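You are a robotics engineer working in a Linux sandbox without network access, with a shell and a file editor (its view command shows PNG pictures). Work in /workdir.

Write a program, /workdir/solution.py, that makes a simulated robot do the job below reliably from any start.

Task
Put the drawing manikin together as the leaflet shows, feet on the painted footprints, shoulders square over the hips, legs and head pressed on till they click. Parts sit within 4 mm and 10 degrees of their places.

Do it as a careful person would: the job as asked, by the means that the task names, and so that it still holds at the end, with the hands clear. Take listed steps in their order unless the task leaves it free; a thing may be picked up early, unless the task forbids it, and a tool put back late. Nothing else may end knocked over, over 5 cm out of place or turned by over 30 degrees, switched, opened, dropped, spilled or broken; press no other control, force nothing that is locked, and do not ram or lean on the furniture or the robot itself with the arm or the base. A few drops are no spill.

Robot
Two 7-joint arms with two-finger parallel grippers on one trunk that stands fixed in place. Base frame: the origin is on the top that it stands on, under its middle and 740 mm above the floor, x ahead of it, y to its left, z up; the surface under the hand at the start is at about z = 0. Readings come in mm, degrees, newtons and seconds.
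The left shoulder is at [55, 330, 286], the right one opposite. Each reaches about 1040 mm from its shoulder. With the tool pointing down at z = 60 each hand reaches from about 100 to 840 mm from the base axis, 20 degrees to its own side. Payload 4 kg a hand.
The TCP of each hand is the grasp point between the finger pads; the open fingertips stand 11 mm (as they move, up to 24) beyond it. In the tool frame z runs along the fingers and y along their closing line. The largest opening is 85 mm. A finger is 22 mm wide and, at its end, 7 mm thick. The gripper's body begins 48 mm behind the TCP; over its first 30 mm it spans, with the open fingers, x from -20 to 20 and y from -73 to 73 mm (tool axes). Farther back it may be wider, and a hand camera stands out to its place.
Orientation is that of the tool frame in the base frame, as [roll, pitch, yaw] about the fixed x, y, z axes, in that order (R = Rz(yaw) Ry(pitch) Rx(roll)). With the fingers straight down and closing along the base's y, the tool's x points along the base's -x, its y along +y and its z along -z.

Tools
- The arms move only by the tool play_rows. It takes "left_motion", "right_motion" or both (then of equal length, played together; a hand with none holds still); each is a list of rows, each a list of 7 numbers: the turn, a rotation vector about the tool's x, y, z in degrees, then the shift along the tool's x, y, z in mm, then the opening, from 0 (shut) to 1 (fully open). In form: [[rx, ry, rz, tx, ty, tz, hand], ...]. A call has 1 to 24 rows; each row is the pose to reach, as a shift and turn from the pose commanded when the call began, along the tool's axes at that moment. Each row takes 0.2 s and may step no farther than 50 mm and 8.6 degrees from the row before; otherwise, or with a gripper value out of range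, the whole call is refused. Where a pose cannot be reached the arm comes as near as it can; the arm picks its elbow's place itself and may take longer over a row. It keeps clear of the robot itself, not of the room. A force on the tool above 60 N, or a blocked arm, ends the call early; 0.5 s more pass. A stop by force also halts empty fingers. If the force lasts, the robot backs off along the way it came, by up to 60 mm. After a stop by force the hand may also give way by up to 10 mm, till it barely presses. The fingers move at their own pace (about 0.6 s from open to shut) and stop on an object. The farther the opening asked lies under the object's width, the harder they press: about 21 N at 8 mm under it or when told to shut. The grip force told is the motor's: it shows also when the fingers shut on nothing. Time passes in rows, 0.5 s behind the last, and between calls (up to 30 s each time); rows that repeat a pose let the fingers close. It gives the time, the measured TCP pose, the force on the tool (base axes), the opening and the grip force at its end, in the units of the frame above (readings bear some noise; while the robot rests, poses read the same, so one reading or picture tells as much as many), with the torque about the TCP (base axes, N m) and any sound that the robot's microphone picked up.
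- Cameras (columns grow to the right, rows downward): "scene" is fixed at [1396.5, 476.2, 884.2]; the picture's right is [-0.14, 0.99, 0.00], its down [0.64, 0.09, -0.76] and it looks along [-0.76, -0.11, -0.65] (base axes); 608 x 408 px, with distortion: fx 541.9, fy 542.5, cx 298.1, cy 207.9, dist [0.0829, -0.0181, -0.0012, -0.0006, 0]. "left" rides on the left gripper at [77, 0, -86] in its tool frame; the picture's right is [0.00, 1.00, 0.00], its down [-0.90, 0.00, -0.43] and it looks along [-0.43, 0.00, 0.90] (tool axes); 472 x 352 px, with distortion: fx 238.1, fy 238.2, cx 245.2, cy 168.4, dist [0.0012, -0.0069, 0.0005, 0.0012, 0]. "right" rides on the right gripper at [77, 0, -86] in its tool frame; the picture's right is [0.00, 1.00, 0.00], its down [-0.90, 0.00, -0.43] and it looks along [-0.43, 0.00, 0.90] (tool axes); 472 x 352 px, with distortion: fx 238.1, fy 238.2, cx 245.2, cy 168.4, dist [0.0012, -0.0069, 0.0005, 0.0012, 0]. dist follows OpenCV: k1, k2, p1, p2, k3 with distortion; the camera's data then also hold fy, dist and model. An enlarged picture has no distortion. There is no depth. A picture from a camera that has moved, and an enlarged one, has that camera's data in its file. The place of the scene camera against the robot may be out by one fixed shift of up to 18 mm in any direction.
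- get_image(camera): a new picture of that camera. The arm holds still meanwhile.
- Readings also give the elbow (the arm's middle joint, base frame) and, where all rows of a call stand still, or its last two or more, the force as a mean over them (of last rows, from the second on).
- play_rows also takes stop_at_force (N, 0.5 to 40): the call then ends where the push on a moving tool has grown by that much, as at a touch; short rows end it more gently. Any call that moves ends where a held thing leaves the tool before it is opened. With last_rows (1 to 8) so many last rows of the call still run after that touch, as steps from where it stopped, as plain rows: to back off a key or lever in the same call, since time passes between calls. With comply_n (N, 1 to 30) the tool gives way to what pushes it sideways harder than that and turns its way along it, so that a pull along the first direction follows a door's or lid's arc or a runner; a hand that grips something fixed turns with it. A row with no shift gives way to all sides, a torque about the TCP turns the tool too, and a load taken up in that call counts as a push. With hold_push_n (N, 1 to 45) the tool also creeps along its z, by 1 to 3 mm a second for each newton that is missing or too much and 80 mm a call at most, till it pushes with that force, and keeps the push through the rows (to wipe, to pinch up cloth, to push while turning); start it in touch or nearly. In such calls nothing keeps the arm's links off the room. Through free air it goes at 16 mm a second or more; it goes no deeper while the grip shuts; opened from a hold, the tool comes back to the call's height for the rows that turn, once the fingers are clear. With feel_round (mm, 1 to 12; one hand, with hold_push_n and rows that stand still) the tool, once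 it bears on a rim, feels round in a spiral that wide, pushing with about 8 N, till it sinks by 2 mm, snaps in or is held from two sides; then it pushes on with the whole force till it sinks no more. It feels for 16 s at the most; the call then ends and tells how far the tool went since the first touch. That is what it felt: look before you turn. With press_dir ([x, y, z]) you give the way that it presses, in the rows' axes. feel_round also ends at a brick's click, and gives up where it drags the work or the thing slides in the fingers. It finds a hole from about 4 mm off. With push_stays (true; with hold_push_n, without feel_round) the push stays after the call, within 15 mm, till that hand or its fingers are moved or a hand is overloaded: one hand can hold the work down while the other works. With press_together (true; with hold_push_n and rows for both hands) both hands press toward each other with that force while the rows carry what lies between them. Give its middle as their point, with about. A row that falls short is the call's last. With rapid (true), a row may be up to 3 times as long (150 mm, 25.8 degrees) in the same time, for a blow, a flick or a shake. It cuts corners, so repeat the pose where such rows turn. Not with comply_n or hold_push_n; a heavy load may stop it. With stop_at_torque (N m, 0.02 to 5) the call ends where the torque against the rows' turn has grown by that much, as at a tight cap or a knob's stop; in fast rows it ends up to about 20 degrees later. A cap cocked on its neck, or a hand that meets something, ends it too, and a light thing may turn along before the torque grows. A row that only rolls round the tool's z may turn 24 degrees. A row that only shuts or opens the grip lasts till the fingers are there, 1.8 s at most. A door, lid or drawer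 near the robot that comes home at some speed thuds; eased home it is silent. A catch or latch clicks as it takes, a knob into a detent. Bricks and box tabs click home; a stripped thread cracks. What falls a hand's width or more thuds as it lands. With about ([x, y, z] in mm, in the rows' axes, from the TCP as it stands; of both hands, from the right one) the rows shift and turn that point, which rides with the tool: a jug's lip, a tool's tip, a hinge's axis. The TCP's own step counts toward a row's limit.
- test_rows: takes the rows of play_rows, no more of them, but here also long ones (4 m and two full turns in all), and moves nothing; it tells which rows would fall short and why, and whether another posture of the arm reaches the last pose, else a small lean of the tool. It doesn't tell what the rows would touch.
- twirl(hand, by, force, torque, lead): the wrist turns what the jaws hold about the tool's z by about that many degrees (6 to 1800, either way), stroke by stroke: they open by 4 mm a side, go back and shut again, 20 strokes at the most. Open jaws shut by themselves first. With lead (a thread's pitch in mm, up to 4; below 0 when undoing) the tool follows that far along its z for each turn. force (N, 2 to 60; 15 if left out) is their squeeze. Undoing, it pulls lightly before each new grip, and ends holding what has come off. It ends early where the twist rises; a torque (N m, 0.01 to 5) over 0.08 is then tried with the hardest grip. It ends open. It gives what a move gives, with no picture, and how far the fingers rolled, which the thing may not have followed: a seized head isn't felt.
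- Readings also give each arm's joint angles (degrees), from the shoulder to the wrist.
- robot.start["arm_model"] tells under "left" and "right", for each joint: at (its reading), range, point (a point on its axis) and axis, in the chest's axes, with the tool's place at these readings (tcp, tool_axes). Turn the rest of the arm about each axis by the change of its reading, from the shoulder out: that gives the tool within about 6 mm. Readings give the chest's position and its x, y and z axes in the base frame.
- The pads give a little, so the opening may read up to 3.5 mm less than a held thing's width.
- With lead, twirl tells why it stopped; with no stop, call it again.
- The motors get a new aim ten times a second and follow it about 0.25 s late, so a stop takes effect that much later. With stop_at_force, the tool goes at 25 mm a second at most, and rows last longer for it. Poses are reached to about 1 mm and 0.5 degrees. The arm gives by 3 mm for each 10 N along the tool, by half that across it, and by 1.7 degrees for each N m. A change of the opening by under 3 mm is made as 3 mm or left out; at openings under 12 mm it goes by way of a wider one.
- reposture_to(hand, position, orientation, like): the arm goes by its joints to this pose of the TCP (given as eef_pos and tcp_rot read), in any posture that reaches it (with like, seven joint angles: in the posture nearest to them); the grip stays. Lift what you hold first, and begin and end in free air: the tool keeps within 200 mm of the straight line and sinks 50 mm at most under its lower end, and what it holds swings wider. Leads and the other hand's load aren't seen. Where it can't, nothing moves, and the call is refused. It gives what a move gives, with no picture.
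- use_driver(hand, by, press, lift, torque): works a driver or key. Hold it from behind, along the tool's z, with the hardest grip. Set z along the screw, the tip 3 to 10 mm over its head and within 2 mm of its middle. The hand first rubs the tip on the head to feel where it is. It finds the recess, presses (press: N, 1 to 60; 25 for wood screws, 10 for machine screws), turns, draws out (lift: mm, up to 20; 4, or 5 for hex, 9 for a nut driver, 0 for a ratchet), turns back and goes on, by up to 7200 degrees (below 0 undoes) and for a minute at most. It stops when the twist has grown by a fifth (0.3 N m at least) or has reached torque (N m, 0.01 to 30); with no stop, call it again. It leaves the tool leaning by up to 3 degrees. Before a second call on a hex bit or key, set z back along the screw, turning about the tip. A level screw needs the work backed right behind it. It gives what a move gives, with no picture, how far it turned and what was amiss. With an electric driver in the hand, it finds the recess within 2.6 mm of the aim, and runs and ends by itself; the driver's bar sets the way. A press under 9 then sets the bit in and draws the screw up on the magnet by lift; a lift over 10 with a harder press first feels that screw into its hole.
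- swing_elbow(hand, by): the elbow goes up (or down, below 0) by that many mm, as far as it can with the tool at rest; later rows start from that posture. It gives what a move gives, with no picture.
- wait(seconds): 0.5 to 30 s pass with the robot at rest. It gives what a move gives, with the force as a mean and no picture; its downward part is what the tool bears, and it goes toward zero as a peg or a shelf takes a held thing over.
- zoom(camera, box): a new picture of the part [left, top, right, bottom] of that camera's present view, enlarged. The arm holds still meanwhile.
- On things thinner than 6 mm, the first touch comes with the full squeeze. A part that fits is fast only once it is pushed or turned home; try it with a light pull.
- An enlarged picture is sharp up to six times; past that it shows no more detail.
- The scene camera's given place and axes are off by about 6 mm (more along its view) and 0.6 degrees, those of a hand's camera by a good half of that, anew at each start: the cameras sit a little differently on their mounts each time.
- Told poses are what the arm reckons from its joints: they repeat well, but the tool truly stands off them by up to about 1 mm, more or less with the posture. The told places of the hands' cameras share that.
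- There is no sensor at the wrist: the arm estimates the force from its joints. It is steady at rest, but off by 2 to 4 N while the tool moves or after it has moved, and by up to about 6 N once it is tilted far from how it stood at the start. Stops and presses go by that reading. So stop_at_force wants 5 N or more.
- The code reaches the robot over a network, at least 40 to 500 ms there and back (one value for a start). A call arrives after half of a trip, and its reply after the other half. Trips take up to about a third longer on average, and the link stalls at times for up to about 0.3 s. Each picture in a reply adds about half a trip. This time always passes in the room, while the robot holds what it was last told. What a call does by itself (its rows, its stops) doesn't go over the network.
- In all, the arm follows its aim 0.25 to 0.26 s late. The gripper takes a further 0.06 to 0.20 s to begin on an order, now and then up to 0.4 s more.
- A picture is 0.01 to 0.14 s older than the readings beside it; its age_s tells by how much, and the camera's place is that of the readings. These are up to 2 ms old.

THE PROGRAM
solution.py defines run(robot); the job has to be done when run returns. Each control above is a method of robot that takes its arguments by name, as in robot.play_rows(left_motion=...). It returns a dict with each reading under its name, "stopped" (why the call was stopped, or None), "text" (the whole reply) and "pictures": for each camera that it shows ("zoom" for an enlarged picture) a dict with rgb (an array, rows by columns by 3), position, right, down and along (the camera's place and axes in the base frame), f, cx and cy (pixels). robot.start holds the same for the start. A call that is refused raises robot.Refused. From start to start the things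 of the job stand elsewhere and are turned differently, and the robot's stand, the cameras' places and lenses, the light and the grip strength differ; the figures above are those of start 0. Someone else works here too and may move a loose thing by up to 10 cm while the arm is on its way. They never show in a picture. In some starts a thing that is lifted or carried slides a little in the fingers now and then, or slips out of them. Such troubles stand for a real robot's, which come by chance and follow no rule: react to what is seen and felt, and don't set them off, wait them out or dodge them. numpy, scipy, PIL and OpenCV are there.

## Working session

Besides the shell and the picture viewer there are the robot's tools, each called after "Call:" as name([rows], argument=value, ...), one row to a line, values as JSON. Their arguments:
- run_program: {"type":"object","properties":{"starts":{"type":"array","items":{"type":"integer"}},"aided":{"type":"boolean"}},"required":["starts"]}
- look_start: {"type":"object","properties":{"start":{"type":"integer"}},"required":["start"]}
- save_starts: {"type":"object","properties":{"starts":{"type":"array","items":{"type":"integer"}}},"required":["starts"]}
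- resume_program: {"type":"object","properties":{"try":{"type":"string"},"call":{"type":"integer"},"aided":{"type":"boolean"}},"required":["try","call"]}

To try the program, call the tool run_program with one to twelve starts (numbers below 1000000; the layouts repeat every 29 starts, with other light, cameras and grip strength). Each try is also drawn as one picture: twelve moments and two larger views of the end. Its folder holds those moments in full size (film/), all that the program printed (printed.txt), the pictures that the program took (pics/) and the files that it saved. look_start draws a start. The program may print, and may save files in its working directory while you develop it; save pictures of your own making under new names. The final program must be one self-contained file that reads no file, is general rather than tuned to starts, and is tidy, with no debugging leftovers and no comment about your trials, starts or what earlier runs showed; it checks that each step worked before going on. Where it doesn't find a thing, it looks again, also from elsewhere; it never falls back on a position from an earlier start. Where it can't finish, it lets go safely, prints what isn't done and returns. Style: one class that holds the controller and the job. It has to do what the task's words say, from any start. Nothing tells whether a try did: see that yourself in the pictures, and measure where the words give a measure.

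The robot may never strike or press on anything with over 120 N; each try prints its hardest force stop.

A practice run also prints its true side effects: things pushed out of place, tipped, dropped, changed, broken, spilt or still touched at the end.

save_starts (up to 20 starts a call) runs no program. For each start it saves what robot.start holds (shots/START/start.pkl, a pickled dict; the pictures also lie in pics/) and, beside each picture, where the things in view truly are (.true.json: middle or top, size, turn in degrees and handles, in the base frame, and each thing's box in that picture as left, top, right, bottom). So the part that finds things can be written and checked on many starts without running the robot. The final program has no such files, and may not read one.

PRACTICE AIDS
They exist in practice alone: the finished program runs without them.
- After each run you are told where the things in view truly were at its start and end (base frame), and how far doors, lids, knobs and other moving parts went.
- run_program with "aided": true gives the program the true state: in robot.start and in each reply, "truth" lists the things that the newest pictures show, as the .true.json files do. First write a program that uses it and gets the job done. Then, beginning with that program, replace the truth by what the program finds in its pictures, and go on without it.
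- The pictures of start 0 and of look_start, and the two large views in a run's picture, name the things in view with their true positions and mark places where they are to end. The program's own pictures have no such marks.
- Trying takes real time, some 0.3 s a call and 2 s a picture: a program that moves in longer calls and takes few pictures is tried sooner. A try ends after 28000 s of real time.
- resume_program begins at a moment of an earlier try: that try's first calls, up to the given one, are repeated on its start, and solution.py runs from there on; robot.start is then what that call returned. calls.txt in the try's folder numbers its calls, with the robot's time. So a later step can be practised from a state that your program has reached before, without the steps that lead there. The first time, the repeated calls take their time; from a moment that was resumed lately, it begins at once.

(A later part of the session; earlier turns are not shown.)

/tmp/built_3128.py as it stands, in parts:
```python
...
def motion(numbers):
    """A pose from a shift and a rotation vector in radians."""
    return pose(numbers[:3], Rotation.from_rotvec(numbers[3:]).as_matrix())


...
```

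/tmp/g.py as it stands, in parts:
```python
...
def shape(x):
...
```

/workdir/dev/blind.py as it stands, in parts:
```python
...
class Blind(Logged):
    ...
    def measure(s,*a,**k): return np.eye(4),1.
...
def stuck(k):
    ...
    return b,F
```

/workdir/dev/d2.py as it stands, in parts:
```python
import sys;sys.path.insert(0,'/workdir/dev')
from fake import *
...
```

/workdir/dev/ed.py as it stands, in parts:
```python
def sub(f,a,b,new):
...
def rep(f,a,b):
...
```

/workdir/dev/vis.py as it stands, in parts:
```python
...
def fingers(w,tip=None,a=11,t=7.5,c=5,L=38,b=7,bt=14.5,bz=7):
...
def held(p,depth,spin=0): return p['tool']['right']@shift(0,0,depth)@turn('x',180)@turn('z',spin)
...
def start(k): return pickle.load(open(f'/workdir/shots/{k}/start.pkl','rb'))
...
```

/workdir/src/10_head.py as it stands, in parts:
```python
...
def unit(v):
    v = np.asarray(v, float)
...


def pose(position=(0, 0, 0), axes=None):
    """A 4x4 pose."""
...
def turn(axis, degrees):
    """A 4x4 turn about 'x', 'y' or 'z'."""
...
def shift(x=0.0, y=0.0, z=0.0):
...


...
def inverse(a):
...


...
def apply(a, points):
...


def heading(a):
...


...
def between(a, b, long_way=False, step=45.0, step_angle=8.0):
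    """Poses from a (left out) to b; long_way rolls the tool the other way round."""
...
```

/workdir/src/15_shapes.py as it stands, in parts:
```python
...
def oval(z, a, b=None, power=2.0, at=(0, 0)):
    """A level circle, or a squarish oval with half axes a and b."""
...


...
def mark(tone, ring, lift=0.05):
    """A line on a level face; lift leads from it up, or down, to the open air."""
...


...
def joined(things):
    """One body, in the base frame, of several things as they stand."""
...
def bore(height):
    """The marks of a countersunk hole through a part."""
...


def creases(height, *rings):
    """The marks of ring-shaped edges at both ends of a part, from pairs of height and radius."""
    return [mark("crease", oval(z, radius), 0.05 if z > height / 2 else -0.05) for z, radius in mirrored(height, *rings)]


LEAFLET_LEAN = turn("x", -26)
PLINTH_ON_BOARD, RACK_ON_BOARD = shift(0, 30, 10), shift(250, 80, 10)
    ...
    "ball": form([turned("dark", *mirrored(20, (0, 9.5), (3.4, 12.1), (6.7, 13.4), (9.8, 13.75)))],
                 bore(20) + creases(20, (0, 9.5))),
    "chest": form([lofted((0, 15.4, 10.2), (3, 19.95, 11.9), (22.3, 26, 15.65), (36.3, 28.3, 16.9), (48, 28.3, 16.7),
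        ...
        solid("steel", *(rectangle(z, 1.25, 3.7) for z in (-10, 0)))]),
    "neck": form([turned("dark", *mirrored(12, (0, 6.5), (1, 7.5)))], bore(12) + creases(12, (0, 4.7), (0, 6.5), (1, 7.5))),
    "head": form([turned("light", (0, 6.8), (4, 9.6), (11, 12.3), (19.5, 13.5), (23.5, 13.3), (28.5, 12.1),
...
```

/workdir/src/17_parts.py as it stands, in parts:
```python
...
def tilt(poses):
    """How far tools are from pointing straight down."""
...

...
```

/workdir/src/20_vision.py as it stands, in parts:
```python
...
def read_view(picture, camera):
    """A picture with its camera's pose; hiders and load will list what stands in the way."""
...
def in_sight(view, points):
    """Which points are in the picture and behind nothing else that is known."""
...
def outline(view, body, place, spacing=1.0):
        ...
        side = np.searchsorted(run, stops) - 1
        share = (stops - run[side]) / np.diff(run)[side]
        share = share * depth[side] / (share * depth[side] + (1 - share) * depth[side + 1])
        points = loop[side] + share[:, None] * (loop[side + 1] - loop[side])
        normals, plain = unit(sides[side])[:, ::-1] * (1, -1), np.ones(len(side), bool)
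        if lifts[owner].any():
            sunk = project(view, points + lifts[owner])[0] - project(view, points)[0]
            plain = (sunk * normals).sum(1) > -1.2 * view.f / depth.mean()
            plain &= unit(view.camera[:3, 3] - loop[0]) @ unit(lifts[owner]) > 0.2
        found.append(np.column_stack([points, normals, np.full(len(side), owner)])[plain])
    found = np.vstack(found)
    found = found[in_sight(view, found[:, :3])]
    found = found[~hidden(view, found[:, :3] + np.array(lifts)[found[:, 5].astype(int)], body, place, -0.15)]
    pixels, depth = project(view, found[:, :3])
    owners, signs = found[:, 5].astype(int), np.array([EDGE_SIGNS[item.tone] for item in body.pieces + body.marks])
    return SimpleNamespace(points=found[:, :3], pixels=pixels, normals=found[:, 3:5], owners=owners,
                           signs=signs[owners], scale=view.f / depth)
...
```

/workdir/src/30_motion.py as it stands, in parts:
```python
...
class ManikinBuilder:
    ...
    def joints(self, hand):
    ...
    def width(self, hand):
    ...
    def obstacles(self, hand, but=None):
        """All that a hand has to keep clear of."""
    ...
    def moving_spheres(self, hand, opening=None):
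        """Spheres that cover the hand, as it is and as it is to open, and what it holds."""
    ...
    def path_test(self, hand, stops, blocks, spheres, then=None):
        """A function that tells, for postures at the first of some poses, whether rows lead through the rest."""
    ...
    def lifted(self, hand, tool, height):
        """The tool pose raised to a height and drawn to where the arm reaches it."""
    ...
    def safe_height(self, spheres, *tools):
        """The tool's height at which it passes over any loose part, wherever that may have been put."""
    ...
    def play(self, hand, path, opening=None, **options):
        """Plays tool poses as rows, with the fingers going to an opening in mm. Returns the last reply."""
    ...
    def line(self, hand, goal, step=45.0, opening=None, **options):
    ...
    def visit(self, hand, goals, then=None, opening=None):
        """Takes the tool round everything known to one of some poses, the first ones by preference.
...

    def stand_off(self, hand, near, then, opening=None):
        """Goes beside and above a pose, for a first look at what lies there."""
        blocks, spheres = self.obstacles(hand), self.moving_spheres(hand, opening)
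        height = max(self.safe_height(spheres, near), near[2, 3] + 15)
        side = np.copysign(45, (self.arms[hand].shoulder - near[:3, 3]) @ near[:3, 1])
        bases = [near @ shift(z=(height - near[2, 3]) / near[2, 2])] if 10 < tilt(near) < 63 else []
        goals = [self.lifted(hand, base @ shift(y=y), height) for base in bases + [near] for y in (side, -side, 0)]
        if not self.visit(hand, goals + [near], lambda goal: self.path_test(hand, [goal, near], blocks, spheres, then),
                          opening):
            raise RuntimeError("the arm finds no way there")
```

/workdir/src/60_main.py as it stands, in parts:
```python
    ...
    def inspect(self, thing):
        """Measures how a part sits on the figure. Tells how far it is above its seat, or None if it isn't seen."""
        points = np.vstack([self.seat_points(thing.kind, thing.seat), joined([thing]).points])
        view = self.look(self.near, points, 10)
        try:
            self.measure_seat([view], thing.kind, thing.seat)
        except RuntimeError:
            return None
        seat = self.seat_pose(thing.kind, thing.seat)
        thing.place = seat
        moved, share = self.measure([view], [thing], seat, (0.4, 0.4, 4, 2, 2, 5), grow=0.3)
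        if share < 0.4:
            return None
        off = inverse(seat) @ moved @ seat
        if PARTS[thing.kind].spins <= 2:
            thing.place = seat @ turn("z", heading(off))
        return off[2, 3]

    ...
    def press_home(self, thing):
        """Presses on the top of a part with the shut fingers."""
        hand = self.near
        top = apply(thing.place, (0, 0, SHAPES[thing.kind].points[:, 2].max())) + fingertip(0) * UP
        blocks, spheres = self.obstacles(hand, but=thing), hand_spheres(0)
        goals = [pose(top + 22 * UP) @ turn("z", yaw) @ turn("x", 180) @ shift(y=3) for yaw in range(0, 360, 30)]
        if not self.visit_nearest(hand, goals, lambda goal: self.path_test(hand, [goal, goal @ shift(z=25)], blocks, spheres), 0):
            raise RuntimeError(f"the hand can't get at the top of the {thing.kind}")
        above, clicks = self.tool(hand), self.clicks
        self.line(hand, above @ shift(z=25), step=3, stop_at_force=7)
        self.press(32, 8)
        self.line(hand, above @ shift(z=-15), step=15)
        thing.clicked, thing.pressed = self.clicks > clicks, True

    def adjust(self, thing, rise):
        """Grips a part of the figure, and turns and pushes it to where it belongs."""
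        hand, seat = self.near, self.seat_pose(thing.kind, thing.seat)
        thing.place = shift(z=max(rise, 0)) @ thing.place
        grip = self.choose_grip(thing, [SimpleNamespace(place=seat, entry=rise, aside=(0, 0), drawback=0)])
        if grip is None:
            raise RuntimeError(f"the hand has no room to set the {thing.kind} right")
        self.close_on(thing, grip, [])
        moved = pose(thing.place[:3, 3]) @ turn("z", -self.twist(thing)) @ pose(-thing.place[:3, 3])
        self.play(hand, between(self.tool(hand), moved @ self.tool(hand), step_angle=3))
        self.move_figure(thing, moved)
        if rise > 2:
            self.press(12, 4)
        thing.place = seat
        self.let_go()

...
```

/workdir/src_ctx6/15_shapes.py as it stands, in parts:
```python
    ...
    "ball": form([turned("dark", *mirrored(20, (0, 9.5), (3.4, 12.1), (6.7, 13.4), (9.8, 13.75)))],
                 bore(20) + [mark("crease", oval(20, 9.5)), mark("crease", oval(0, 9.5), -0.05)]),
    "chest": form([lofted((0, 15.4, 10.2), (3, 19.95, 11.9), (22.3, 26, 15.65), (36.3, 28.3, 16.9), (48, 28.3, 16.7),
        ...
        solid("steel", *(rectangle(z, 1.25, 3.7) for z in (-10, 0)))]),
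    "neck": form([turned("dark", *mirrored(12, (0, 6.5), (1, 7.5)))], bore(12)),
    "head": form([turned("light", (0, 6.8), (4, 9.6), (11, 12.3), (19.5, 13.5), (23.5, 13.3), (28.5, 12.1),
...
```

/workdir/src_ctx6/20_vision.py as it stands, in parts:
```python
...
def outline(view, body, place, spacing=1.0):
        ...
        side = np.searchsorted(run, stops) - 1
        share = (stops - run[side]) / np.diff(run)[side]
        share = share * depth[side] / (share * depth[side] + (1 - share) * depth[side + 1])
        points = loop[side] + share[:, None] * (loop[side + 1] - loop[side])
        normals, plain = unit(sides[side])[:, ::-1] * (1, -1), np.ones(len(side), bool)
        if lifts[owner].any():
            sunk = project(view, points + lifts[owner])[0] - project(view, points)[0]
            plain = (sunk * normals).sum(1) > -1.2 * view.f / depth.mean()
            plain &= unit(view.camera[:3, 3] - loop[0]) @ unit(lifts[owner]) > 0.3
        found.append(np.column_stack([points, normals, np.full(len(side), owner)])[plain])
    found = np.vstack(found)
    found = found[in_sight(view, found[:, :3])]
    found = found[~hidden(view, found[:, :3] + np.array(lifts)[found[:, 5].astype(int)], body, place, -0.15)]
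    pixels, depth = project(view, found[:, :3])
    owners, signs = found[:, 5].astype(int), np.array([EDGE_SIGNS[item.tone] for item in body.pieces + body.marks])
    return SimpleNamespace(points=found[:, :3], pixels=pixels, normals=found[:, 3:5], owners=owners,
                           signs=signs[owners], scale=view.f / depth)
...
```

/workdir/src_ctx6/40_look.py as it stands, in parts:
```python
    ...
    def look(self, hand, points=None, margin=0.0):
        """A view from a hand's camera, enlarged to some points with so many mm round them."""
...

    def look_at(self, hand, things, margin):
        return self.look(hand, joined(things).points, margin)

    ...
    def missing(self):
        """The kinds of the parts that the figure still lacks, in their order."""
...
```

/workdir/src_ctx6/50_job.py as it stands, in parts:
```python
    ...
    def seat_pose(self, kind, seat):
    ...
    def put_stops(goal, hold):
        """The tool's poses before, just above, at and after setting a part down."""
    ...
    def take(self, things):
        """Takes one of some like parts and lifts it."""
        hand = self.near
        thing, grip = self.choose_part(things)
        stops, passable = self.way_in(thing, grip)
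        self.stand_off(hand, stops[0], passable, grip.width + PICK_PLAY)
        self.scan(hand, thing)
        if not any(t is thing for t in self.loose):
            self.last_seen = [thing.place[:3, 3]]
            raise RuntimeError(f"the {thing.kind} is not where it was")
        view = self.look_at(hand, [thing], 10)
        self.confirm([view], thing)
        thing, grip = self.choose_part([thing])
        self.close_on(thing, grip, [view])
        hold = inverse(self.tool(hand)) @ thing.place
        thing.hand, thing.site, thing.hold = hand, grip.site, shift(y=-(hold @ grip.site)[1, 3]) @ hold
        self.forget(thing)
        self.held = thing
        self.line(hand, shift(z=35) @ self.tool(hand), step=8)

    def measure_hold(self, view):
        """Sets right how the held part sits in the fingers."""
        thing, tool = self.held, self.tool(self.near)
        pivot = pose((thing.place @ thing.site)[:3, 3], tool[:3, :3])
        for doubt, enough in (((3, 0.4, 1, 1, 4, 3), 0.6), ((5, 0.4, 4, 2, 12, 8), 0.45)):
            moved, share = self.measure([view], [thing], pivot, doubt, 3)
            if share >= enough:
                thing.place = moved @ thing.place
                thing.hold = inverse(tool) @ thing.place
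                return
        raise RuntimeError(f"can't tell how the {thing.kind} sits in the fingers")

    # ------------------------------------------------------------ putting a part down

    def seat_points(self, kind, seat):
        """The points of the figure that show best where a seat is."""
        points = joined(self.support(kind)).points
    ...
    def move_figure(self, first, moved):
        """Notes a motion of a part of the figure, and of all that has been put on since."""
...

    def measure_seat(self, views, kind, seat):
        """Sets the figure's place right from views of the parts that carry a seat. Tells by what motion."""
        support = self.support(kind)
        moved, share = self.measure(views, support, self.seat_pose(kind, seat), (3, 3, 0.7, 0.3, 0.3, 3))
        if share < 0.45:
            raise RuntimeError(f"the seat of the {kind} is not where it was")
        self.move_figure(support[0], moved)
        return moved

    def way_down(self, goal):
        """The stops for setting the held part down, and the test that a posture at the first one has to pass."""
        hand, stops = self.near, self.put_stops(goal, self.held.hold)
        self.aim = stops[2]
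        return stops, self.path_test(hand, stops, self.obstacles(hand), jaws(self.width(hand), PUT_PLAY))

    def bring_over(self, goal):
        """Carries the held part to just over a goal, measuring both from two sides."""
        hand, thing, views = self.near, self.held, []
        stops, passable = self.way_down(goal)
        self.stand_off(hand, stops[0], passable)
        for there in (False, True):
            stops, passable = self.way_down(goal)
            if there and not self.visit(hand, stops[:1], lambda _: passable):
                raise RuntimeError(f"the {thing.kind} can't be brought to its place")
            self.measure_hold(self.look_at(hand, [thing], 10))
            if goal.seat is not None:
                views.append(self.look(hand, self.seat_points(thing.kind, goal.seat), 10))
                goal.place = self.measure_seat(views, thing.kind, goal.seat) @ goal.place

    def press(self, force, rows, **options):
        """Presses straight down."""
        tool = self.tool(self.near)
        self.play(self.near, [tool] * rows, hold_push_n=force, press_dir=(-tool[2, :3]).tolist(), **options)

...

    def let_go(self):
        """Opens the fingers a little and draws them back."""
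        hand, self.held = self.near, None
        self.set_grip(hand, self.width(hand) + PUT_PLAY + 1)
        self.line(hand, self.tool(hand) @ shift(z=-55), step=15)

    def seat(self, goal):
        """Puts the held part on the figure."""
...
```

View /tmp/a.png

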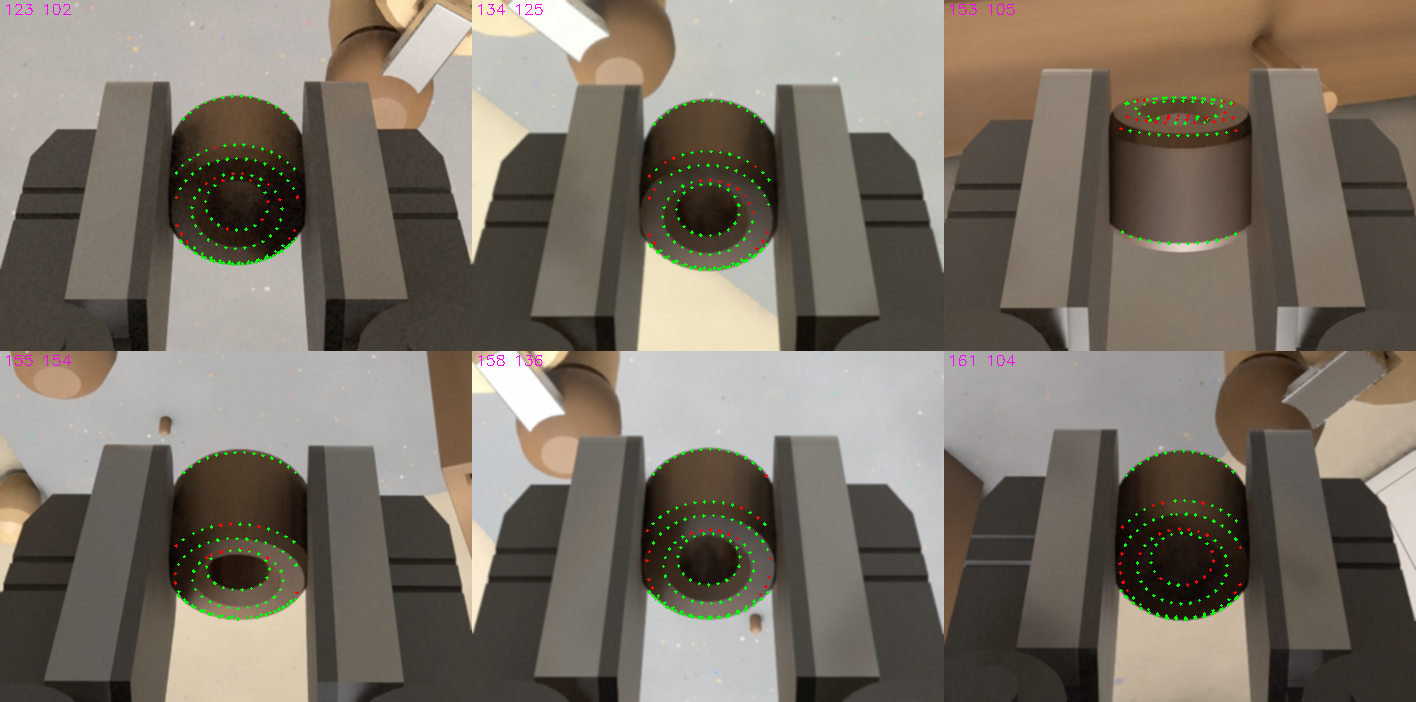

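```bash
cd /workdir/runs; grep -h "fit measure_hold" 01[2-6]*/detail.txt 012*/printed.txt 2>/dev/null | sed -E "s/ +fit measure_hold //" | sort -s -k2,2 | awk '{k=$2; $1="";$2=""; a[k]=a[k] " |" $0} END{for(k in a) print k, a[k] "\n"}' | sed 's/  */ /g; s/\[ /[/g; s/ \]/]/g' | cut -c1-2200
```

```text
['arm'] | [-0.8 0.1 -0.5] [-0. 1.6 -1.6] 0.78 | [0.2 -0. -0.3] [0. 0.6 -0.4] 0.61 | [0.2 0.1 -0.8] [-0.2 -0.8 0.8] 0.68 | [0.2 -0. -0.4] [0. 0.1 0.1] 0.69 | [-0.2 0. 0.4] [0.2 1.5 -3.2] 0.83 | [0.2 -0.1 -0.1] [0.2 -3.2 0.4] 0.66 | [-0.1 0. -0.5] [0.4 -3.4 0.4] 0.8 | [0.4 -0. -0.3] [0.1 0.2 -0.1] 0.77 | [-0. -0. 0.2] [-1.1 -8.2 -1.5] 0.8 | [0. -0. -0.] [-0.2 0.1 1.3] 0.75 | [0.4 -0.1 0.4] [-0.3 0.8 0.3] 0.82 | [0. -0. -0.] [-0.1 0.6 1.6] 0.67 | [0.2 0.1 0.2] [-0.5 -1.2 0.7] 0.75 | [-0.2 -0. 0.2] [-0. 0.3 0.1] 0.75 | [0.3 0.2 1.1] [0.3 1. 0.5] 0.8 | [-0.2 0.1 0.2] [-0.1 0.7 0.4] 0.6 | [-0.4 -0.1 0.5] [-0.4 2.5 0.6] 0.81 | [-0. -0.1 0.1] [0.1 1.2 1.5] 0.64 | [0. -0. 0.4] [0.1 -0.1 -0.5] 0.66 | [-1.6 -0.2 -0.1] [0.1 0.3 -0.2] 0.48 | [0.2 0. -0.2] [-0.2 0.5 -15.3] 0.56 | [-0.8 0.2 0.4] [0.1 -1.7 -0.4] 0.77 | [-0. 0. 0.] [0. 0.1 0.2] 0.79 | [-1. 0.1 0.] [-1.1 3.4 2.8] 0.84 | [0. -0. -0.] [-0. 0.8 1.7] 0.65 | [-0.1 -1. 0.3] [0.6 4.5 0.5] 0.7 | [-0.1 -0.2 0.] [0.6 -0. -4.1] 0.63 | [-0.4 -0.8 0.7] [0.1 0.5 1.7] 0.72 | [-0.4 -0.4 0.5] [-0. -3.5 1.2] 0.73 | [-0.6 -0.1 0.] [0.2 0.4 1.2] 0.46 | [-0. -0.1 0.1] [0.5 -0.1 0.3] 0.57 | [-0.2 -0.2 0.2] [0.1 1.5 -0.7] 0.81 | [0. -0. 0.] [0.1 0.4 -0.] 0.62

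['ball'] | [-0.1 0.1 -0.9] [0.6 0.4 -0.2] 0.94 | [0.1 -0. -0.1] [0.4 0.2 -0.2] 0.95 | [0.4 0. -1.2] [0.4 0.2 -0.1] 0.95 | [0.1 -0. -0.2] [0.3 -0. -0.] 0.96 | [0.5 -0. -1.3] [0. -0.4 -0.1] 0.97 | [0.1 -0. -0.1] [-0. -0.1 -0.2] 0.96 | [0. 0. -0.] [-0. 0.3 -0.] 0.96 | [-0. -0. 0.] [-0. -0. -0.1] 0.94 | [-0.3 0.2 0.6] [0. -0. -0.1] 0.96 | [-0. -0. 0.] [-0. -0. -0.] 0.95 | [-0.4 0. 0.1] [0.5 0.1 0.2] 0.93 | [-0. -0. 0.] [0.3 0. 0.2] 0.96 | [-0.3 0.2 0.2] [-0.2 0.2 -0.2] 0.96 | [-0. 0. 0.] [-0.1 -0. -0.2] 0.96 | [-0.4 -1.1 -0.9] [-0.6 0.1 -0.] 0.93 | [0.1 -0.1 -0.2] [-0.3 -0.2 -0.] 0.93 | [-0.1 0.1 -0.3] [-0.2 0.4 -0.5] 0.94 | [-0.2 -0. 0.3] [-0.1 -0. -0.4] 0.95 | [-0.6 -0.2 -1.2] [-0.5 0.5 0.1] 0.94 | [0. -0. 0.] [-0.2 -0.1 -0.] 0.94 | [-0.2 0.1 -1.] [0.7 0.4 0.4] 0.97

['chest'] | [-0.5 0. 0.4] [-0.1 -0.3 -0.] 0.9 | [0.1 -0. -0.1] [-0. 0.1 0.] 0.84 | [-0.3 0. 0.1] [0.4 -0.2 -0.1] 0.9 | [0.1 0. -0.1] [0. 0.1 -0.] 0.87 | [0.7 -0.1 -1.1] [-0.3 0.1 0.1] 0.92 | [0.1 -0. -0.] [-0. 0.2 0.1] 0.85 | [-0.2 0.2 -0.4] [-0.5 3.9 0.8] 0.86 | [-1.2 0. -0.7] [-1.6 0.3 2.] 0.95 | [-0. 0. -0.] [-0.2 -0.1 -0.1] 0.96 | [-0.5 0.2 -0.1] [0.6 -0.1 -0.1] 0.78 | [0.1 0. -0.] [0.1 0.2 0.1] 0.79 | [-0.3 -0.1 -0.2] [0.2 -0.3 0.1] 0.9 | [-0. 0. -0.] [-0. 0.1 -0.1] 0.85 | [-0.8 0.1 -0.9] [0.4 -0. 0.3] 0.86 | [0.1 0. -0.2] [0. 0.1 -0.2] 0.77 | [-0.6 -1.2 0.5] [-0.1 0.1 -0.5] 0.9 | [0. -0.1 0.] [0.1 0.1 0.2] 0.9 | [-0. 0. -0.] [0. -0.1 -0.1] 0.88 | [-0. 0. 0.] [-0. 0.1 0.1] 0.9 | [-0.2 -1.2 -0.4] [-0.9 -0.1 0.2] 0.86 | [0.1 -0. -0.2] [-0. 0.2 -0.] 0.81 | [-0.1 0.1 0.5] [0.4 -2. 0.5] 0.41 | [-0.8 -0.1 -0.2] [-0.4 0.4 0.2] 0.86 | [-0. -0. 0.1] [-0.1 0.2 0.] 0.81

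['head'] | [0.3 0.1 -0.1] [-0.1 -0.1 0.2] 0.91 | [0.1 -0. -0.1] [0. -0.3 0.3] 0.88 | [0.8 0. -0.3] [0.1 -0.6 0.1] 0.96 | [0.1 0. -0.1] [0. -0.1 -0.1] 0.92 | [0.9 -0. -1.2] [-0. -0.6 0.] 0.94 | [0.1 -0. -0.1] [0. -0.3 0.] 0.91 | [-0.1 0.3 -0.7] [0.8 0. 0.3] 0.84 | [0.3 -0. -0.4] [0.4 -0.5 0.2] 0.92 | [-2.4 0. -3.3] [0.4 2. 0.2] 0.55 | [-0.2 -0. -5.6] [-0.4 -0. 0.6] 0.89 | [0.1 -0. -0.1] [-0. -0.1 0.2] 0.88 | [-0.3 0.1 -1.1] [0. -0.6 -0.3] 0.87 | [-0.5 0. -2.7] [0.2 1.5 -0.6] 0.79 | [-0.2 -0.1 -0.2] [0. 0.1 0.1] 0.92 | [-0.1 -0.1 0.1] [0. -0.1 0.1] 0.88

['hips'] | [-0.5 -0.1 -0.4] [-0.2 0.2 0.1] 0.7 | [0.1 0. -0.1] [0. -0. -0.] 0.73 | [-0.2 0. 0.1] [0.6 -0.3 -0.2] 0.75 | [0.1 -0. -0.1] [0.1 -0. 0.] 0.75 | [0.1 0. -0.3] [0.1 -0.5 -0.8] 0.74 | [0.1 0. -0.1] [-0.1 -0.1 -0.1] 0.74 | [-0.9 0.1 2.4] [-0. 0.3 1.5] 0.8 | [-0.4 0. 2.3] [-0.2 -2.5 -0.3] 0.72 | [-1.7 -0.1 -1.1] [-0.1 0.4 1.] 0.96 | [0.2 -0. -0.2] [-0.1 0.2 -0.2] 0.99 | [-0.8 0.2 -0.3] [0.2 -0.1 -0.2] 0.73 | [0.1 0. 0.] [-0.1 0.2 -0.] 0.73 | [-0.4 -0.9 -0.5] [1.1 1.3 1.4] 0.85 | [0.1 -0.1 -0.1] [0.3 0.2 0.1] 0.73 | [-0.3 0. -0.2] [-0. -0.2 0.1] 0.81 | [-0.1 -0. 0.] [-0. 0. 0.2] 0.79 | [-1.1 -0.1 -1.1] [0.6 0.3 -0.3] 0.77 | [0.1 -0. -0.1] [0.2 0.2 0.1] 0.72 | [-0. 0. -0.1] [-0.1 -0.1 -0.1] 0.8 | [0. 0. 0.] [-0. 0.1 0.1] 0.75

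['neck'] | [-0.3 0.1 -0.4] [0. -0.6 0.] 0.9 | [0.2 0. -0.2] [0.1 -0.5 0.] 0.92 | [-0.6 -0.1 -0.8] [-0.1 -0.5 0.] 1.0 | [0.4 0. -0.5] [-0.1 -0.3 0.1] 0.96 | [-4.6 0. -0.4] [-0. -0.7 0.] 0.25 | [0.8 0. -1.8] [0. -32.1 0.1] 0.85 | [0.6 -0. -0.5] [0. -6.1 -0.2] 0.73 | [-1.1 0.1 -0.3] [0.1 -0.1 -0.2] 0.84 | [0.2 0. -0.2] [0. -0.1 -0.1] 0.87 | [-0.5 -0. -0.6] [-0. -0.2 0.1] 0.98 | [0.2 0. -0.3] [0. 0.4 0.1] 1.0 | [-0.7 0.2 -0.7] [0.1 -0.4 -0.1] 0.81 | [0.3 0. -0.4] [0. -0.3 -0.1] 0.88 | [-0.5 -0.1 -0.3] [-0. -0.6 0.1] 0.98 | [-0. -0.1 -0.] [-0. -0.4 -0.] 0.87

['leg'] | [-0.7 0. -0.1] [-0.3 0.3 0.1] 0.76 | [0.3 0. -0.3] [-0. -0.1 -0.] 0.67 | [0. 0. -0.1] [0.1 -0.4 -1.4] 0.75 | [0.2 -0. -0.1] [-0. -0.1 -0.3] 0.75 | [0.3 -0. 0.5] [0.3 -0.2 2.5] 0.74 | [-0.2 -0. 0.2] [0. 0. -1.6] 0.68 | [-0. -0.1 0.5] [-0.1 -0.1 0.5] 0.83 | [-0.2 0. 0.2] [0. 0.1 0.1] 0.8 | [0.7 -0.1 0.5] [-0.2 -0.2 -0.3] 0.8 | [-0. -0. 0.1] [0. 0.1 -0.] 0.77 | [0.3 -0.1 0.7] [-0.1 -0.5 -2.1] 0.82 | [-0. -0. 0.] [-0. -0. -0.3] 0.78 | [-3.1 -0. -0.9] [0.3 0.4 0.4] 0.84 | [0.3 0. -0.3] [-0. -0.2 -0.1] 0.9 | [0.1 0.1 -0.1] [-0.1 0. -0.2] 0.81 | [0.1 -0. -0.2] [-0. -0.2 0.] 0.9 | [-0.1 0. 0.] [-0. 0.1 -0.1] 0.79 | [-0. -0. 0.] [0.1 -0.1 0.1] 0.84 | [-0.4 0.2 0.1] [0.1 0.3 0.1] 0.71 | [0.3 0.2 0.2] [-0. -0.2 0.] 0.79 | [0. 0. -0.1] [0.1 -0. 0.1] 0.78 | [4.5 0.1 0.4] [-0.1 1.2 -0.5] 0.37 | [0.9 -0. 18.7] [-0.2 -0.3 9.8] 0.88 | [-0.6 0. 0.8] [-0.1 0.2 0.] 0.78 | [-0.4 -0.1 0.2] [-0.1 0.2 -0.] 0.78 | [0.4 -0. -0.3] [0. -0.2 0.3] 0.8 | [-0.3 0.1 -0.8] [0.4 0.3 -8.8] 0.81 | [0.3 0. -0.3] [0. 0. -1.1] 0.82 | [-0.8 0.1 -0.3] [0.1 -0.2 0.2] 0.72 | [0.2 -0.1 -0.2] [0.1 -0.3 0.1] 0.95 | [-0.1 -1.1 0.4] [-0.7 0. -0.9] 0.8 | [-0.1 -0.1 0.1] [-0. 0.1 0.7] 0.75 | [0.3 -1.1 0.] [-0.5 -0. -0.2] 0.77 | [0.2 -0. -0.2] [0.1 0.2 -0.7] 0.76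 | [-0.7 0. 0.2] [0.1 -0. -6.7] 0.81 | [-0. 0. 0.2] [-0. 0. -0.6] 0.74 | [-0.1 0.1 0.3] [0.1 0.1 0.4] 0.85 | [-0.1 -0. 0.3] [0. 0. 0.3] 0.8 | [-0.1 -0.2 -0.2] [-0.5 -0.2 0.1] 0.82 | [-0. 0. 0.1] [0. -0. 0.1] 0.81 | [-0.5 -0.2 0.1] [0. -0.1 -0.1] 0.8 | [-0. -0. 0.] [0. -0. 0.4] 0.75 | [-0.4 -0.1 0.3] [0.1 -0.1 -0.1] 0.82 | [-0.2 -0. 0.2] [-0. 0.1 -0.2] 0.78 | [-0.1 -0.1 0.1] [0.2 -0.2 0.3] 0.81 | [-0. -0. 0.1] [0. -0. 0.] 0.73
```

```bash
cd /workdir; cat > /tmp/e2.py <<'E'
import sys;sys.path.insert(0,'/workdir/dev')
from ed import *
import shutil
shutil.copy('/workdir/src_ctx6/15_shapes.py','/tmp/15_old.py')
rep('15_shapes.py','bore(12) + creases(12, (0, 4.7), (0, 6.5), (1, 7.5))),','bore(12)),')
rep('15_shapes.py','bore(20) + creases(20, (0, 9.5))),','bore(20) + [mark("crease", oval(20, 9.5)), mark("crease", oval(0, 9.5), -0.05)]),')
sub('15_shapes.py','def creases(','LEAFLET_LEAN = ','')
rep('20_vision.py','unit(lifts[owner]) > 0.2','unit(lifts[owner]) > 0.3')
sub('50_job.py','    def measure_hold(','    # ------------------------------------------------------------ putting','''    def measure_hold(self, view):
        """Sets right how the held part sits in the fingers. Round parts may slide there, but hardly swing."""
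        thing, tool = self.held, self.tool(self.near)
        pivot, swing = pose((thing.place @ thing.site)[:3, 3], tool[:3, :3]), 4 if PARTS[thing.kind].spins <= 2 else 0.7
        little, much = (3, 0.4, 1, 1, swing, 3), (5, 0.4, 4, 2, 3 * swing, 8)
        best, most = None, 0.36
        for doubt, reach in ((little, 1.5), (little, 3), (much, 3)):
            moved, share = self.measure([view], [thing], pivot, doubt, reach) if most < 0.72 else (None, 0)
            if share > most + 0.08:
                best, most = moved, share
        if best is None:
            raise RuntimeError(f"can't tell how the {thing.kind} sits in the fingers")
        thing.place = best @ thing.place
        thing.hold = inverse(tool) @ thing.place

''')
sub('50_job.py','    def measure_seat(','    def way_down(','''    def measure_seat(self, views, kind, seat):
        """Sets the figure's place right from views of the parts that carry a seat. Tells by what motion.

        All views together give the height; the last one, from where the hand is now, has the last word."""
        support, before, seen = self.support(kind), self.seat_pose(kind, seat), False
        for some, doubt in [(views, (3, 3, 0.7, 0.3, 0.3, 3)), (views[-1:], (0.7, 0.7, 0.2, 0.1, 0.1, 1))][:len(views)]:
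            moved, share = self.measure(some, support, self.seat_pose(kind, seat), doubt)
            if share > 0.45:
                self.move_figure(support[0], moved)
                seen = True
        if not seen:
            raise RuntimeError(f"the seat of the {kind} is not where it was")
        return self.seat_pose(kind, seat) @ inverse(before)

''')
sub('50_job.py','    def press(','    def let_go(','''    def press(self, force, path, **options):
        """Presses straight down while the tool follows a path."""
        self.play(self.near, path, hold_push_n=force, press_dir=(-self.tool(self.near)[2, :3]).tolist(), **options)

    def work_down(self, base, height):
        """Feels round with a gripped part that has stuck, and rocks it about its base, till the tool is at a height."""
        hand, base = self.near, apply(inverse(self.tool(self.near)), base)
        if self.tool(hand)[2, 3] > height:
            self.press(11, [self.tool(hand)] * 2, feel_round=4)
        if self.tool(hand)[2, 3] > height:
            self.press(11, [self.tool(hand) @ pose(base) @ turn("y", angle) @ pose(-base)
                            for angle in 6 * np.sin(np.radians(np.arange(0, 361, 20)))])

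    def insert(self, goal):
        """Lowers the held part onto its seat, feeling for the way in if it has to, and presses it on if it clicks."""
        hand, thing, clicks = self.near, self.held, self.clicks
        stops, snug = self.put_stops(goal, thing.hold), PARTS[thing.kind].clicks
        self.play(hand, between(self.tool(hand), stops[1], step=5) + [stops[1]], stop_at_force=8)
        self.line(hand, shift(z=-1) @ stops[2], step=2, stop_at_force=7)
        self.work_down(thing.place[:3, 3], stops[2][2, 3] + (goal.entry - 2.5 if snug else 3))
        if self.tool(hand)[2, 3] > stops[2][2, 3] + goal.entry - (2.5 if snug else 4.5):
            self.line(hand, stops[0], step=10)
            raise RuntimeError(f"the {thing.kind} doesn't go onto its seat")
        for force in (22, 26, 32):
            if snug and self.clicks == clicks and self.tool(hand)[2, 3] > stops[2][2, 3] - 4:
                self.press(force, [self.tool(hand)] * 5)
        thing.clicked, thing.pressed = self.clicks > clicks, False

''')
rep('60_main.py','self.press(32, 8)','self.press(32, [self.tool(hand)] * 8)')
rep('60_main.py','''        if rise > 2:
            self.press(12, 4)
''','''        self.work_down(thing.place[:3, 3], self.tool(hand)[2, 3] - rise + 2)
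''')
sub('60_main.py','        thing.place = seat\n        moved, share = self.measure([view], [thing], seat','        if PARTS[thing.kind].spins <= 2:','''        off, most = None, 0.35
        for rise in np.arange(0, PARTS[thing.kind].entry + 1, 11 if PARTS[thing.kind].entry < 25 else 16):
            thing.place = seat @ shift(z=rise)
            moved, share = self.measure([view], [thing], thing.place, (0.4, 0.4, 4, 2, 2, 5), grow=0.3)
            if share > most + 0.05:
                off, most = inverse(seat) @ moved @ thing.place, share
            if most > 0.6:
                break
        thing.place = seat
        if off is None:
            return None
''')
E
python3 /tmp/e2.py; diff src/15_shapes.py /tmp/15_old.py; cat /tmp/b1.txt | bash /tmp/f.sh; cat /tmp/b2.txt | bash /tmp/f.sh; cat dev/blind.py
```

```text
1  grip arm (95, 12);  grip arm (98, 18);  grip neck None; grip neck None; Trying again: the hand has no room to take the neck. grip neck None; grip neck None; Trying again: the hand has no room to take the neck. grip neck None; grip neck None; Trying again: the hand has no room to take the neck. STUCK neck END 277.3 cpu 81 rep 
2 grip leg (280, 60);  grip arm (100, 12);  grip neck None; grip neck None; Trying again: the hand has no room to take the neck. grip neck None; grip neck None; Trying again: the hand has no room to take the neck. grip neck None; grip neck None; Trying again: the hand has no room to take the neck. STUCK neck END 276.4 cpu 45 rep
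11 grip leg None;  grip leg None; plan stand_off ['leg'] None 8; Trying again: the arm finds no way there. grip leg None; plan stand_off ['leg'] None 8; Trying again: the arm finds no way there. grip leg None; plan stand_off ['leg'] None 8; Trying again: the arm finds no way there. STUCK leg END 42.8 cpu 32 rep 0 seated 1 
12 grip leg None;  grip leg None; grip leg None; FAKE set down leg [-121.7  -35.1   18.9] [ 0. -1.  0.] grip leg None; grip leg None; FAKE set down leg [ 221.6 -100.4   10. ] [ 0. -0.  1.] grip hips (151, 33);  grip arm (103, 3);  plan stand_off ['neck'] 3 10; plan stand_off ['neck'] 2 9;  grip head (207, 60); plan stand_off ['h
25 grip leg (239, 44);  grip arm (103, 3);  grip head (217, 60);   END 374.2 cpu 67 rep 41 seated 9 
26  grip arm (109, 3); plan stand_off ['arm'] None 6; Trying again: the arm finds no way there. plan close_on ['arm'] None 5; Trying again: the hand can't get at the arm. grip arm (105, 18); plan close_on ['arm'] None 8; Trying again: the hand can't get at the arm. plan stand_off ['arm'] None 7; Trying again: the arm finds no wa
4 plan stand_off ['leg'] None 9; Trying again: the arm finds no way there. plan stand_off ['leg'] None 10; Trying again: the arm finds no way there. plan stand_off ['leg'] None 13; Trying again: the arm finds no way there. STUCK leg END 30.2 cpu 41 rep 5 seated 0 
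0  grip hips (127, 30);  grip arm (117, 3);   END 301.0 cpu 49 rep 23 seated 9 


10 grip leg (222, 45);  grip leg None; grip leg None; FAKE set down leg [-57.6 -72.7  18.4] [-1.  0.  0.] grip chest (240, 40);  grip arm (96, 3);  grip neck (98, 15);   END 349.1 cpu 61 rep 29 seated 9 
13 grip leg None;  grip leg None; grip leg None; FAKE set down leg [ 81.3 -65.5  18.4] [-1. -0.  0.] plan stand_off ['leg'] 2 8;  grip hips (199, 15);  grip arm (103, 3);   END 428.1 cpu 81 rep 53 seated 9 
14 grip leg (145, 15);  grip arm (103, 3);   END 314.8 cpu 62 rep 25 seated 9 
15  grip arm (102, 12); plan stand_off ['arm'] 2 9; plan stand_off ['arm'] 1 10;   END 295.0 cpu 70 rep 18 seated 9 /tmp/built_7894.py:986: UserWarning: Gimbal lock detected. Setting third angle to zero since it is not possible to uniquely determine all angles.   reply = getattr(self.robot, name)(**arguments) 
16 grip leg None;  grip leg None; grip leg None; FAKE set down leg [-161.6  -39.6   10. ] [0. 0. 1.]  END 283.1 cpu 55 rep 9 seated 9 
17 grip leg (98, 0);  grip hips (131, 30);  grip arm (102, 12);   END 277.9 cpu 41 rep 11 seated 9 
18 grip leg (127, 0);  grip arm (103, 3);   END 360.3 cpu 63 rep 41 seated 9 
19  grip hips (97, 15);  grip head (155, 30);   END 287.9 cpu 51 rep 19 seated 9 
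20 ADDED neck plan stand_off ['chest'] 1 10;  grip arm (106, 3);   END 306.5 cpu 54 rep 22 seated 9 

"""planner regression: the job on the fake robot, without vision"""
from fake import *
class Blind(Logged):
    quiet=True
    def look(s,*a,**k): return None
    def calibrate(s,h): pass
    def find_workplace(s):
        F=s.robot;s.place_board(F.board);s.overviews=[0];s.near,s.far=HANDS if F.board[1,3]>0 else HANDS[::-1]
        s.loose=[changed(t,merit=2) for t in F.things if t.kind not in('board','plinth')]
        assert s.face(s.far,apply(s.board,(np.sign(apply(inverse(s.board),s.arms[s.far].shoulder)[0])*170,0,10)),400)
    def scan(s,hand,target=None):
        if target is None and s.figure[1:]+s.failed_aims: s.loose=[changed(t,merit=2) for t in s.robot.things if t.kind not in('board','plinth') and not(t.kind in PARTS and s.robot.seat_of(t))]
    def search(s,kinds):
        if getattr(s,'tour',0):
            end=np.sign(apply(inverse(s.board),s.arms[s.near].shoulder)[0]);print('TOUR',[int(s.face(s.near,p,400)) for p in apply(s.board,STATIONS*(end,1,1))]);s.tour=0
        s.scan(s.near)
    def measure(s,*a,**k): return np.eye(4),1.
    def locate_board(s,h): return True
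    def step(s):
        if len(s.failed_aims)>=int(os.environ.get('NF',3)): raise KeyError
        super().step()
    def has_dropped_on(s,k): return False
    def choose_grip(s,thing,goals):
        g=ManikinBuilder.choose_grip(s,thing,goals)
        if g is None or (g.cost>90 and not s.__dict__.get('dup')==(thing.kind,len(s.figure))): s.dup=(thing.kind,len(s.figure));print('grip',thing.kind,g and (round(g.cost),round(float(tilt(thing.place@g.tool)))),end='; ')
        return g
    def plan_travel(s,*a):
        t0=time.time();w=super().plan_travel(*a);dt=time.time()-t0
        if w is None or dt>8: print('plan',sys._getframe(2).f_code.co_name,s.missing()[:1],w and len(w[1]),round(dt),end='; ')
        return w
if __name__=='__main__':
    opt=dict(a.split('=') for a in sys.argv[2:])
    for k in eval(sys.argv[1]):
        print('--',k,end=' ');F=Fake(k,opt.get('slip','').split(','),[a for a in opt.get('lying','').split(',') if a],int(opt.get('seed',0)))
        b=Blind(F);b.tour=int(opt.get('tour',0));t0=time.time()
        try: b.build()
        except KeyError: pickle.dump((F,{a:c for a,c in vars(b).items()}),open(f'/tmp/stuck{k}.pkl','wb'));print('STUCK',b.missing()[0],end=' ')
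        print('END',F.r['clock'],'cpu',round(time.time()-t0),'rep',F.repost,'seated',sum(bool(F.seat_of(t)) for t in F.things if t.kind in PARTS),flush=True)

def stuck(k):
    F,d=pickle.load(open(f'/tmp/stuck{k}.pkl','rb'));b=Blind(F);vars(b).update(d);b.robot=F;b.failed_aims=[]
    for t in b.figure[1:]: t.seat=min(PARTS[t.kind].seats,key=lambda s:np.abs(s-t.seat).sum())
    return b,F
```

```bash
cd /workdir; cat > /tmp/e3.py <<'E'
import sys;sys.path.insert(0,'/workdir/dev')
from ed import *
rep('60_main.py','np.arange(0, PARTS[thing.kind].entry + 1, 11 if PARTS[thing.kind].entry < 25 else 16)','np.linspace(0, PARTS[thing.kind].entry, 2 + (PARTS[thing.kind].entry > 15))')
sub('30_motion.py','    def stand_off(',None,'''    def stand_off(self, hand, near, points, then, opening=None):
        """Goes beside and above a pose, for a first look at some points that lie there."""
        blocks, spheres = self.obstacles(hand), self.moving_spheres(hand, opening)
        height = max(self.safe_height(spheres, near), near[2, 3] + 15)
        side = np.copysign(45, (self.arms[hand].shoulder - near[:3, 3]) @ near[:3, 1])
        bases = [near @ shift(z=(height - near[2, 3]) / near[2, 2])] if 10 < tilt(near) < 63 else []
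        goals = [self.lifted(hand, base @ shift(x, y), height)
                 for x in (0, -45) for base in bases + [near] for y in (side, -side, 0)] + [near]
        goals = [goal for goal in goals if in_sight(self.preview(hand, goal), points).mean() > 0.35] or goals
        if not self.visit(hand, goals, lambda goal: self.path_test(hand, [goal, near], blocks, spheres, then), opening):
            raise RuntimeError("the arm finds no way there")
''')
rep('40_look.py','''    def look_at(self''','''    def preview(self, hand, tool):
        """A view that tells what a hand's camera would see from a tool pose, past the fingers and what they hold."""
        view = read_view(self.robot.start["pictures"][hand], tool @ self.mount[hand])
        if self.held is not None:
            view.hiders = [(shape(self.width(hand)), tool, 1.5) for shape in (finger_pads, finger_links)]
            view.hiders.append((SHAPES[self.held.kind], tool @ self.held.hold, 1.5))
        return view

    def look_at(self''')
rep('50_job.py','self.stand_off(hand, stops[0], passable, grip.width + PICK_PLAY)','self.stand_off(hand, stops[0], joined([thing]).points, passable, grip.width + PICK_PLAY)')
sub('50_job.py','        hand, thing, views = self.near, self.held, []','    def press(','''        hand, thing, views = self.near, self.held, []
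        stops, passable = self.way_down(goal)
        self.stand_off(hand, stops[0], self.seat_points(thing.kind, goal.seat), passable)
        for there in (False, True):
            stops, passable = self.way_down(goal)
            if there and not self.visit(hand, stops[:1], lambda _: passable):
                raise RuntimeError(f"the {thing.kind} can't be brought to its place")
            self.measure_hold(self.look_at(hand, [thing], 10))
            views.append(self.look(hand, self.seat_points(thing.kind, goal.seat), 10))
            goal.place = self.measure_seat(views, thing.kind, goal.seat) @ goal.place

''')
rep('50_job.py','"""Carries the held part to just over a goal, measuring both from two sides."""','"""Carries the held part to just over its seat, measuring both from two sides."""')
E
python3 /tmp/e3.py; cat > /tmp/t5.py <<'E'
import sys;sys.path.insert(0,'/workdir/dev')
from blind import *
for k in (1,2,4,11,12,26):
    b,F=stuck(k);print('--',k,b.near,'shoulder',apply(inverse(b.board),b.arms[b.near].shoulder),'far',apply(inverse(b.board),b.arms[b.far].shoulder),'q',b.joints(b.near),b.missing()[0],'held',b.held and b.held.kind)
    for t in b.loose: print('    ',t.kind,apply(inverse(b.board)@t.place,SHAPES[t.kind].centre),'base',apply(t.place,SHAPES[t.kind].centre),t.place[2,:3],round(heading(inverse(b.board)@t.place)))
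E
OMP_NUM_THREADS=1 python3 /tmp/t5.py
```

```text
-- 1 right shoulder [174.4 277.9 285.7] far [ 641.3 -188.6  285.7] q [ 124.6  -36.8   93.4   89.5 -156.5  -95.5  -62.1] neck held None
     neck [  45.3 -161.2    7.5] base [ 462.  -111.     7.5] [0.4 0.9 0. ] 154
     head [91.2 47.4 29.6] base [ 282.  -226.    29.6] [0. 0. 1.] -101
     leaflet [-99.4 267.4 132.6] base [ 261.2 -516.3  132.6] [0. 0. 1.] 2
     rack [250.   80.   72.5] base [ 146.7 -136.8   72.5] [0. 0. 1.] 0
-- 2 left shoulder [-273.7  278.1  285.7] far [-740.3 -188.7  285.7] q [-120.2  -39.4  -72.1   96.4  -37.4   96.2    3.2] neck held None
     neck [263.  161.2   6. ] base [522. 627.   6.] [0. 0. 1.] -5
     head [261.6  25.5  29.6] base [617.  530.   29.6] [0. 0. 1.] -136
     leaflet [ 30.5 275.9 132.6] base [276.4 543.7 132.6] [0. 0. 1.] -4
     rack [250.   80.   72.5] base [570.2 560.3  72.5] [0. 0. 1.] 0
-- 4 right shoulder [174.4 277.8 285.8] far [ 641.3 -188.7  285.8] q [  64.4  -26.7   10.5  127.1 -159.4  -69.7  -60.2] leg held None
     hips [-152.7  101.8   26.4] base [ 416.  -437.    26.4] [0. 0. 1.] 140
     ball [  -4.2 -147.1   20. ] base [ 487. -156.   20.] [0. 0. 1.] -43
     chest [-238.3  -21.9   37.1] base [ 564.  -410.    37.1] [0. 0. 1.] -3
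     neck [342.9 161.9   6. ] base [  23. -129.    6.] [0. 0. 1.] 135
     leg [-127.7 -120.8   78.1] base [ 555.7 -261.9   78.1] [0. 0. 1.] 29
     leg [-341.7   59.7   78.1] base [ 579.3 -540.8   78.1] [0. 0. 1.] -9
     head [ 142.1 -163.3   19.6] base [395.  -41.   19.6] [0. 0. 1.] 141
     leaflet [-129.5  263.4  132.6] base [ 285.3 -534.8  132.6] [0. 0. 1.] -7
     rack [250.   80.   72.5] base [ 146.7 -136.8   72.5] [0. 0. 1.] 0
     arm [287.   80.   96.8] base [ 120.5 -110.6   96.8] [-0.1  0.   1. ] 0
     arm [213.   80.   96.8] base [ 172.8 -163.    96.8] [-0.1  0.   1. ] 180
-- 11 right shoulder [274.3 278.3 285.9] far [ 741.2 -188.2  285.9] q [-135.4  -56.4  -78.   106.1  -54.6   90.8 -159.6] leg held None
     hips [-188.8 -111.    26.4] base [ 663.  -382.    26.4] [0. 0. 1.] -7
     ball [-429.2   70.    10. ] base [ 705. -680.   10.] [0. 0. 1.] 77
     chest [ 135.8 -114.6   37.1] base [ 436.  -150.    37.1] [0. 0. 1.] 165
     neck [  36.1 -106.8   16. ] base [ 501. -226.   16.] [0. 0. 1.] 67
     leg [-469.   -12.    12.1] base [ 791.1 -650.1   12.1] [ 0. -1.  0.] 90
     head [157.7  78.5  29.6] base [ 284.  -271.    29.6] [0. 0. 1.] 154
     leaflet [-33.8 252.5 132.6] base [ 296.3 -529.4  132.6] [0. 0. 1.] -1
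     rack [250.   80.   72.5] base [ 217.7 -206.8   72.5] [0. 0. 1.] 0
     arm [287.   80.   96.8] base [ 191.5 -180.6   96.8] [-0.1  0.   1. ] 0
     arm [213.   80.   96.8] base [ 243.8 -233.    96.8] [-0.1  0.   1. ] 180
-- 12 right shoulder [273.7 277.9 286. ] far [ 740.3 -188.8  286. ] q [-129.6  -22.3  -99.8   90.2  -22.1   86.1  120.6] head held None
     head [260.2 131.5  29.6] base [ 173.  -236.    29.6] [0. 0. 1.] -4
     leaflet [-118.6  251.1  132.6] base [ 356.3 -588.4  132.6] [0. 0. 1.] -1
     rack [250.   80.   72.5] base [ 216.7 -206.8   72.5] [0. 0. 1.] 0
-- 26 right shoulder [273.7 277.9 285.9] far [ 740.3 -188.8  285.9] q [119.5 -29.5  89.9 119.6  13.3  65.9 -81.9] arm held None
     neck [  20.5 -160.5    6. ] base [ 549. -199.    6.] [0. 0. 1.] -48
     head [248.2 -75.7  29.6] base [328.  -98.   29.6] [0. 0. 1.] -80
     leaflet [-10.9 292.3 132.6] base [ 251.  -541.4  132.6] [0. 0. 1.] -6
     rack [250.   80.   72.5] base [ 216.7 -206.8   72.5] [0. 0. 1.] 0
     arm [213.   80.   96.8] base [ 242.8 -233.    96.8] [-0.1  0.   1. ] 180
```

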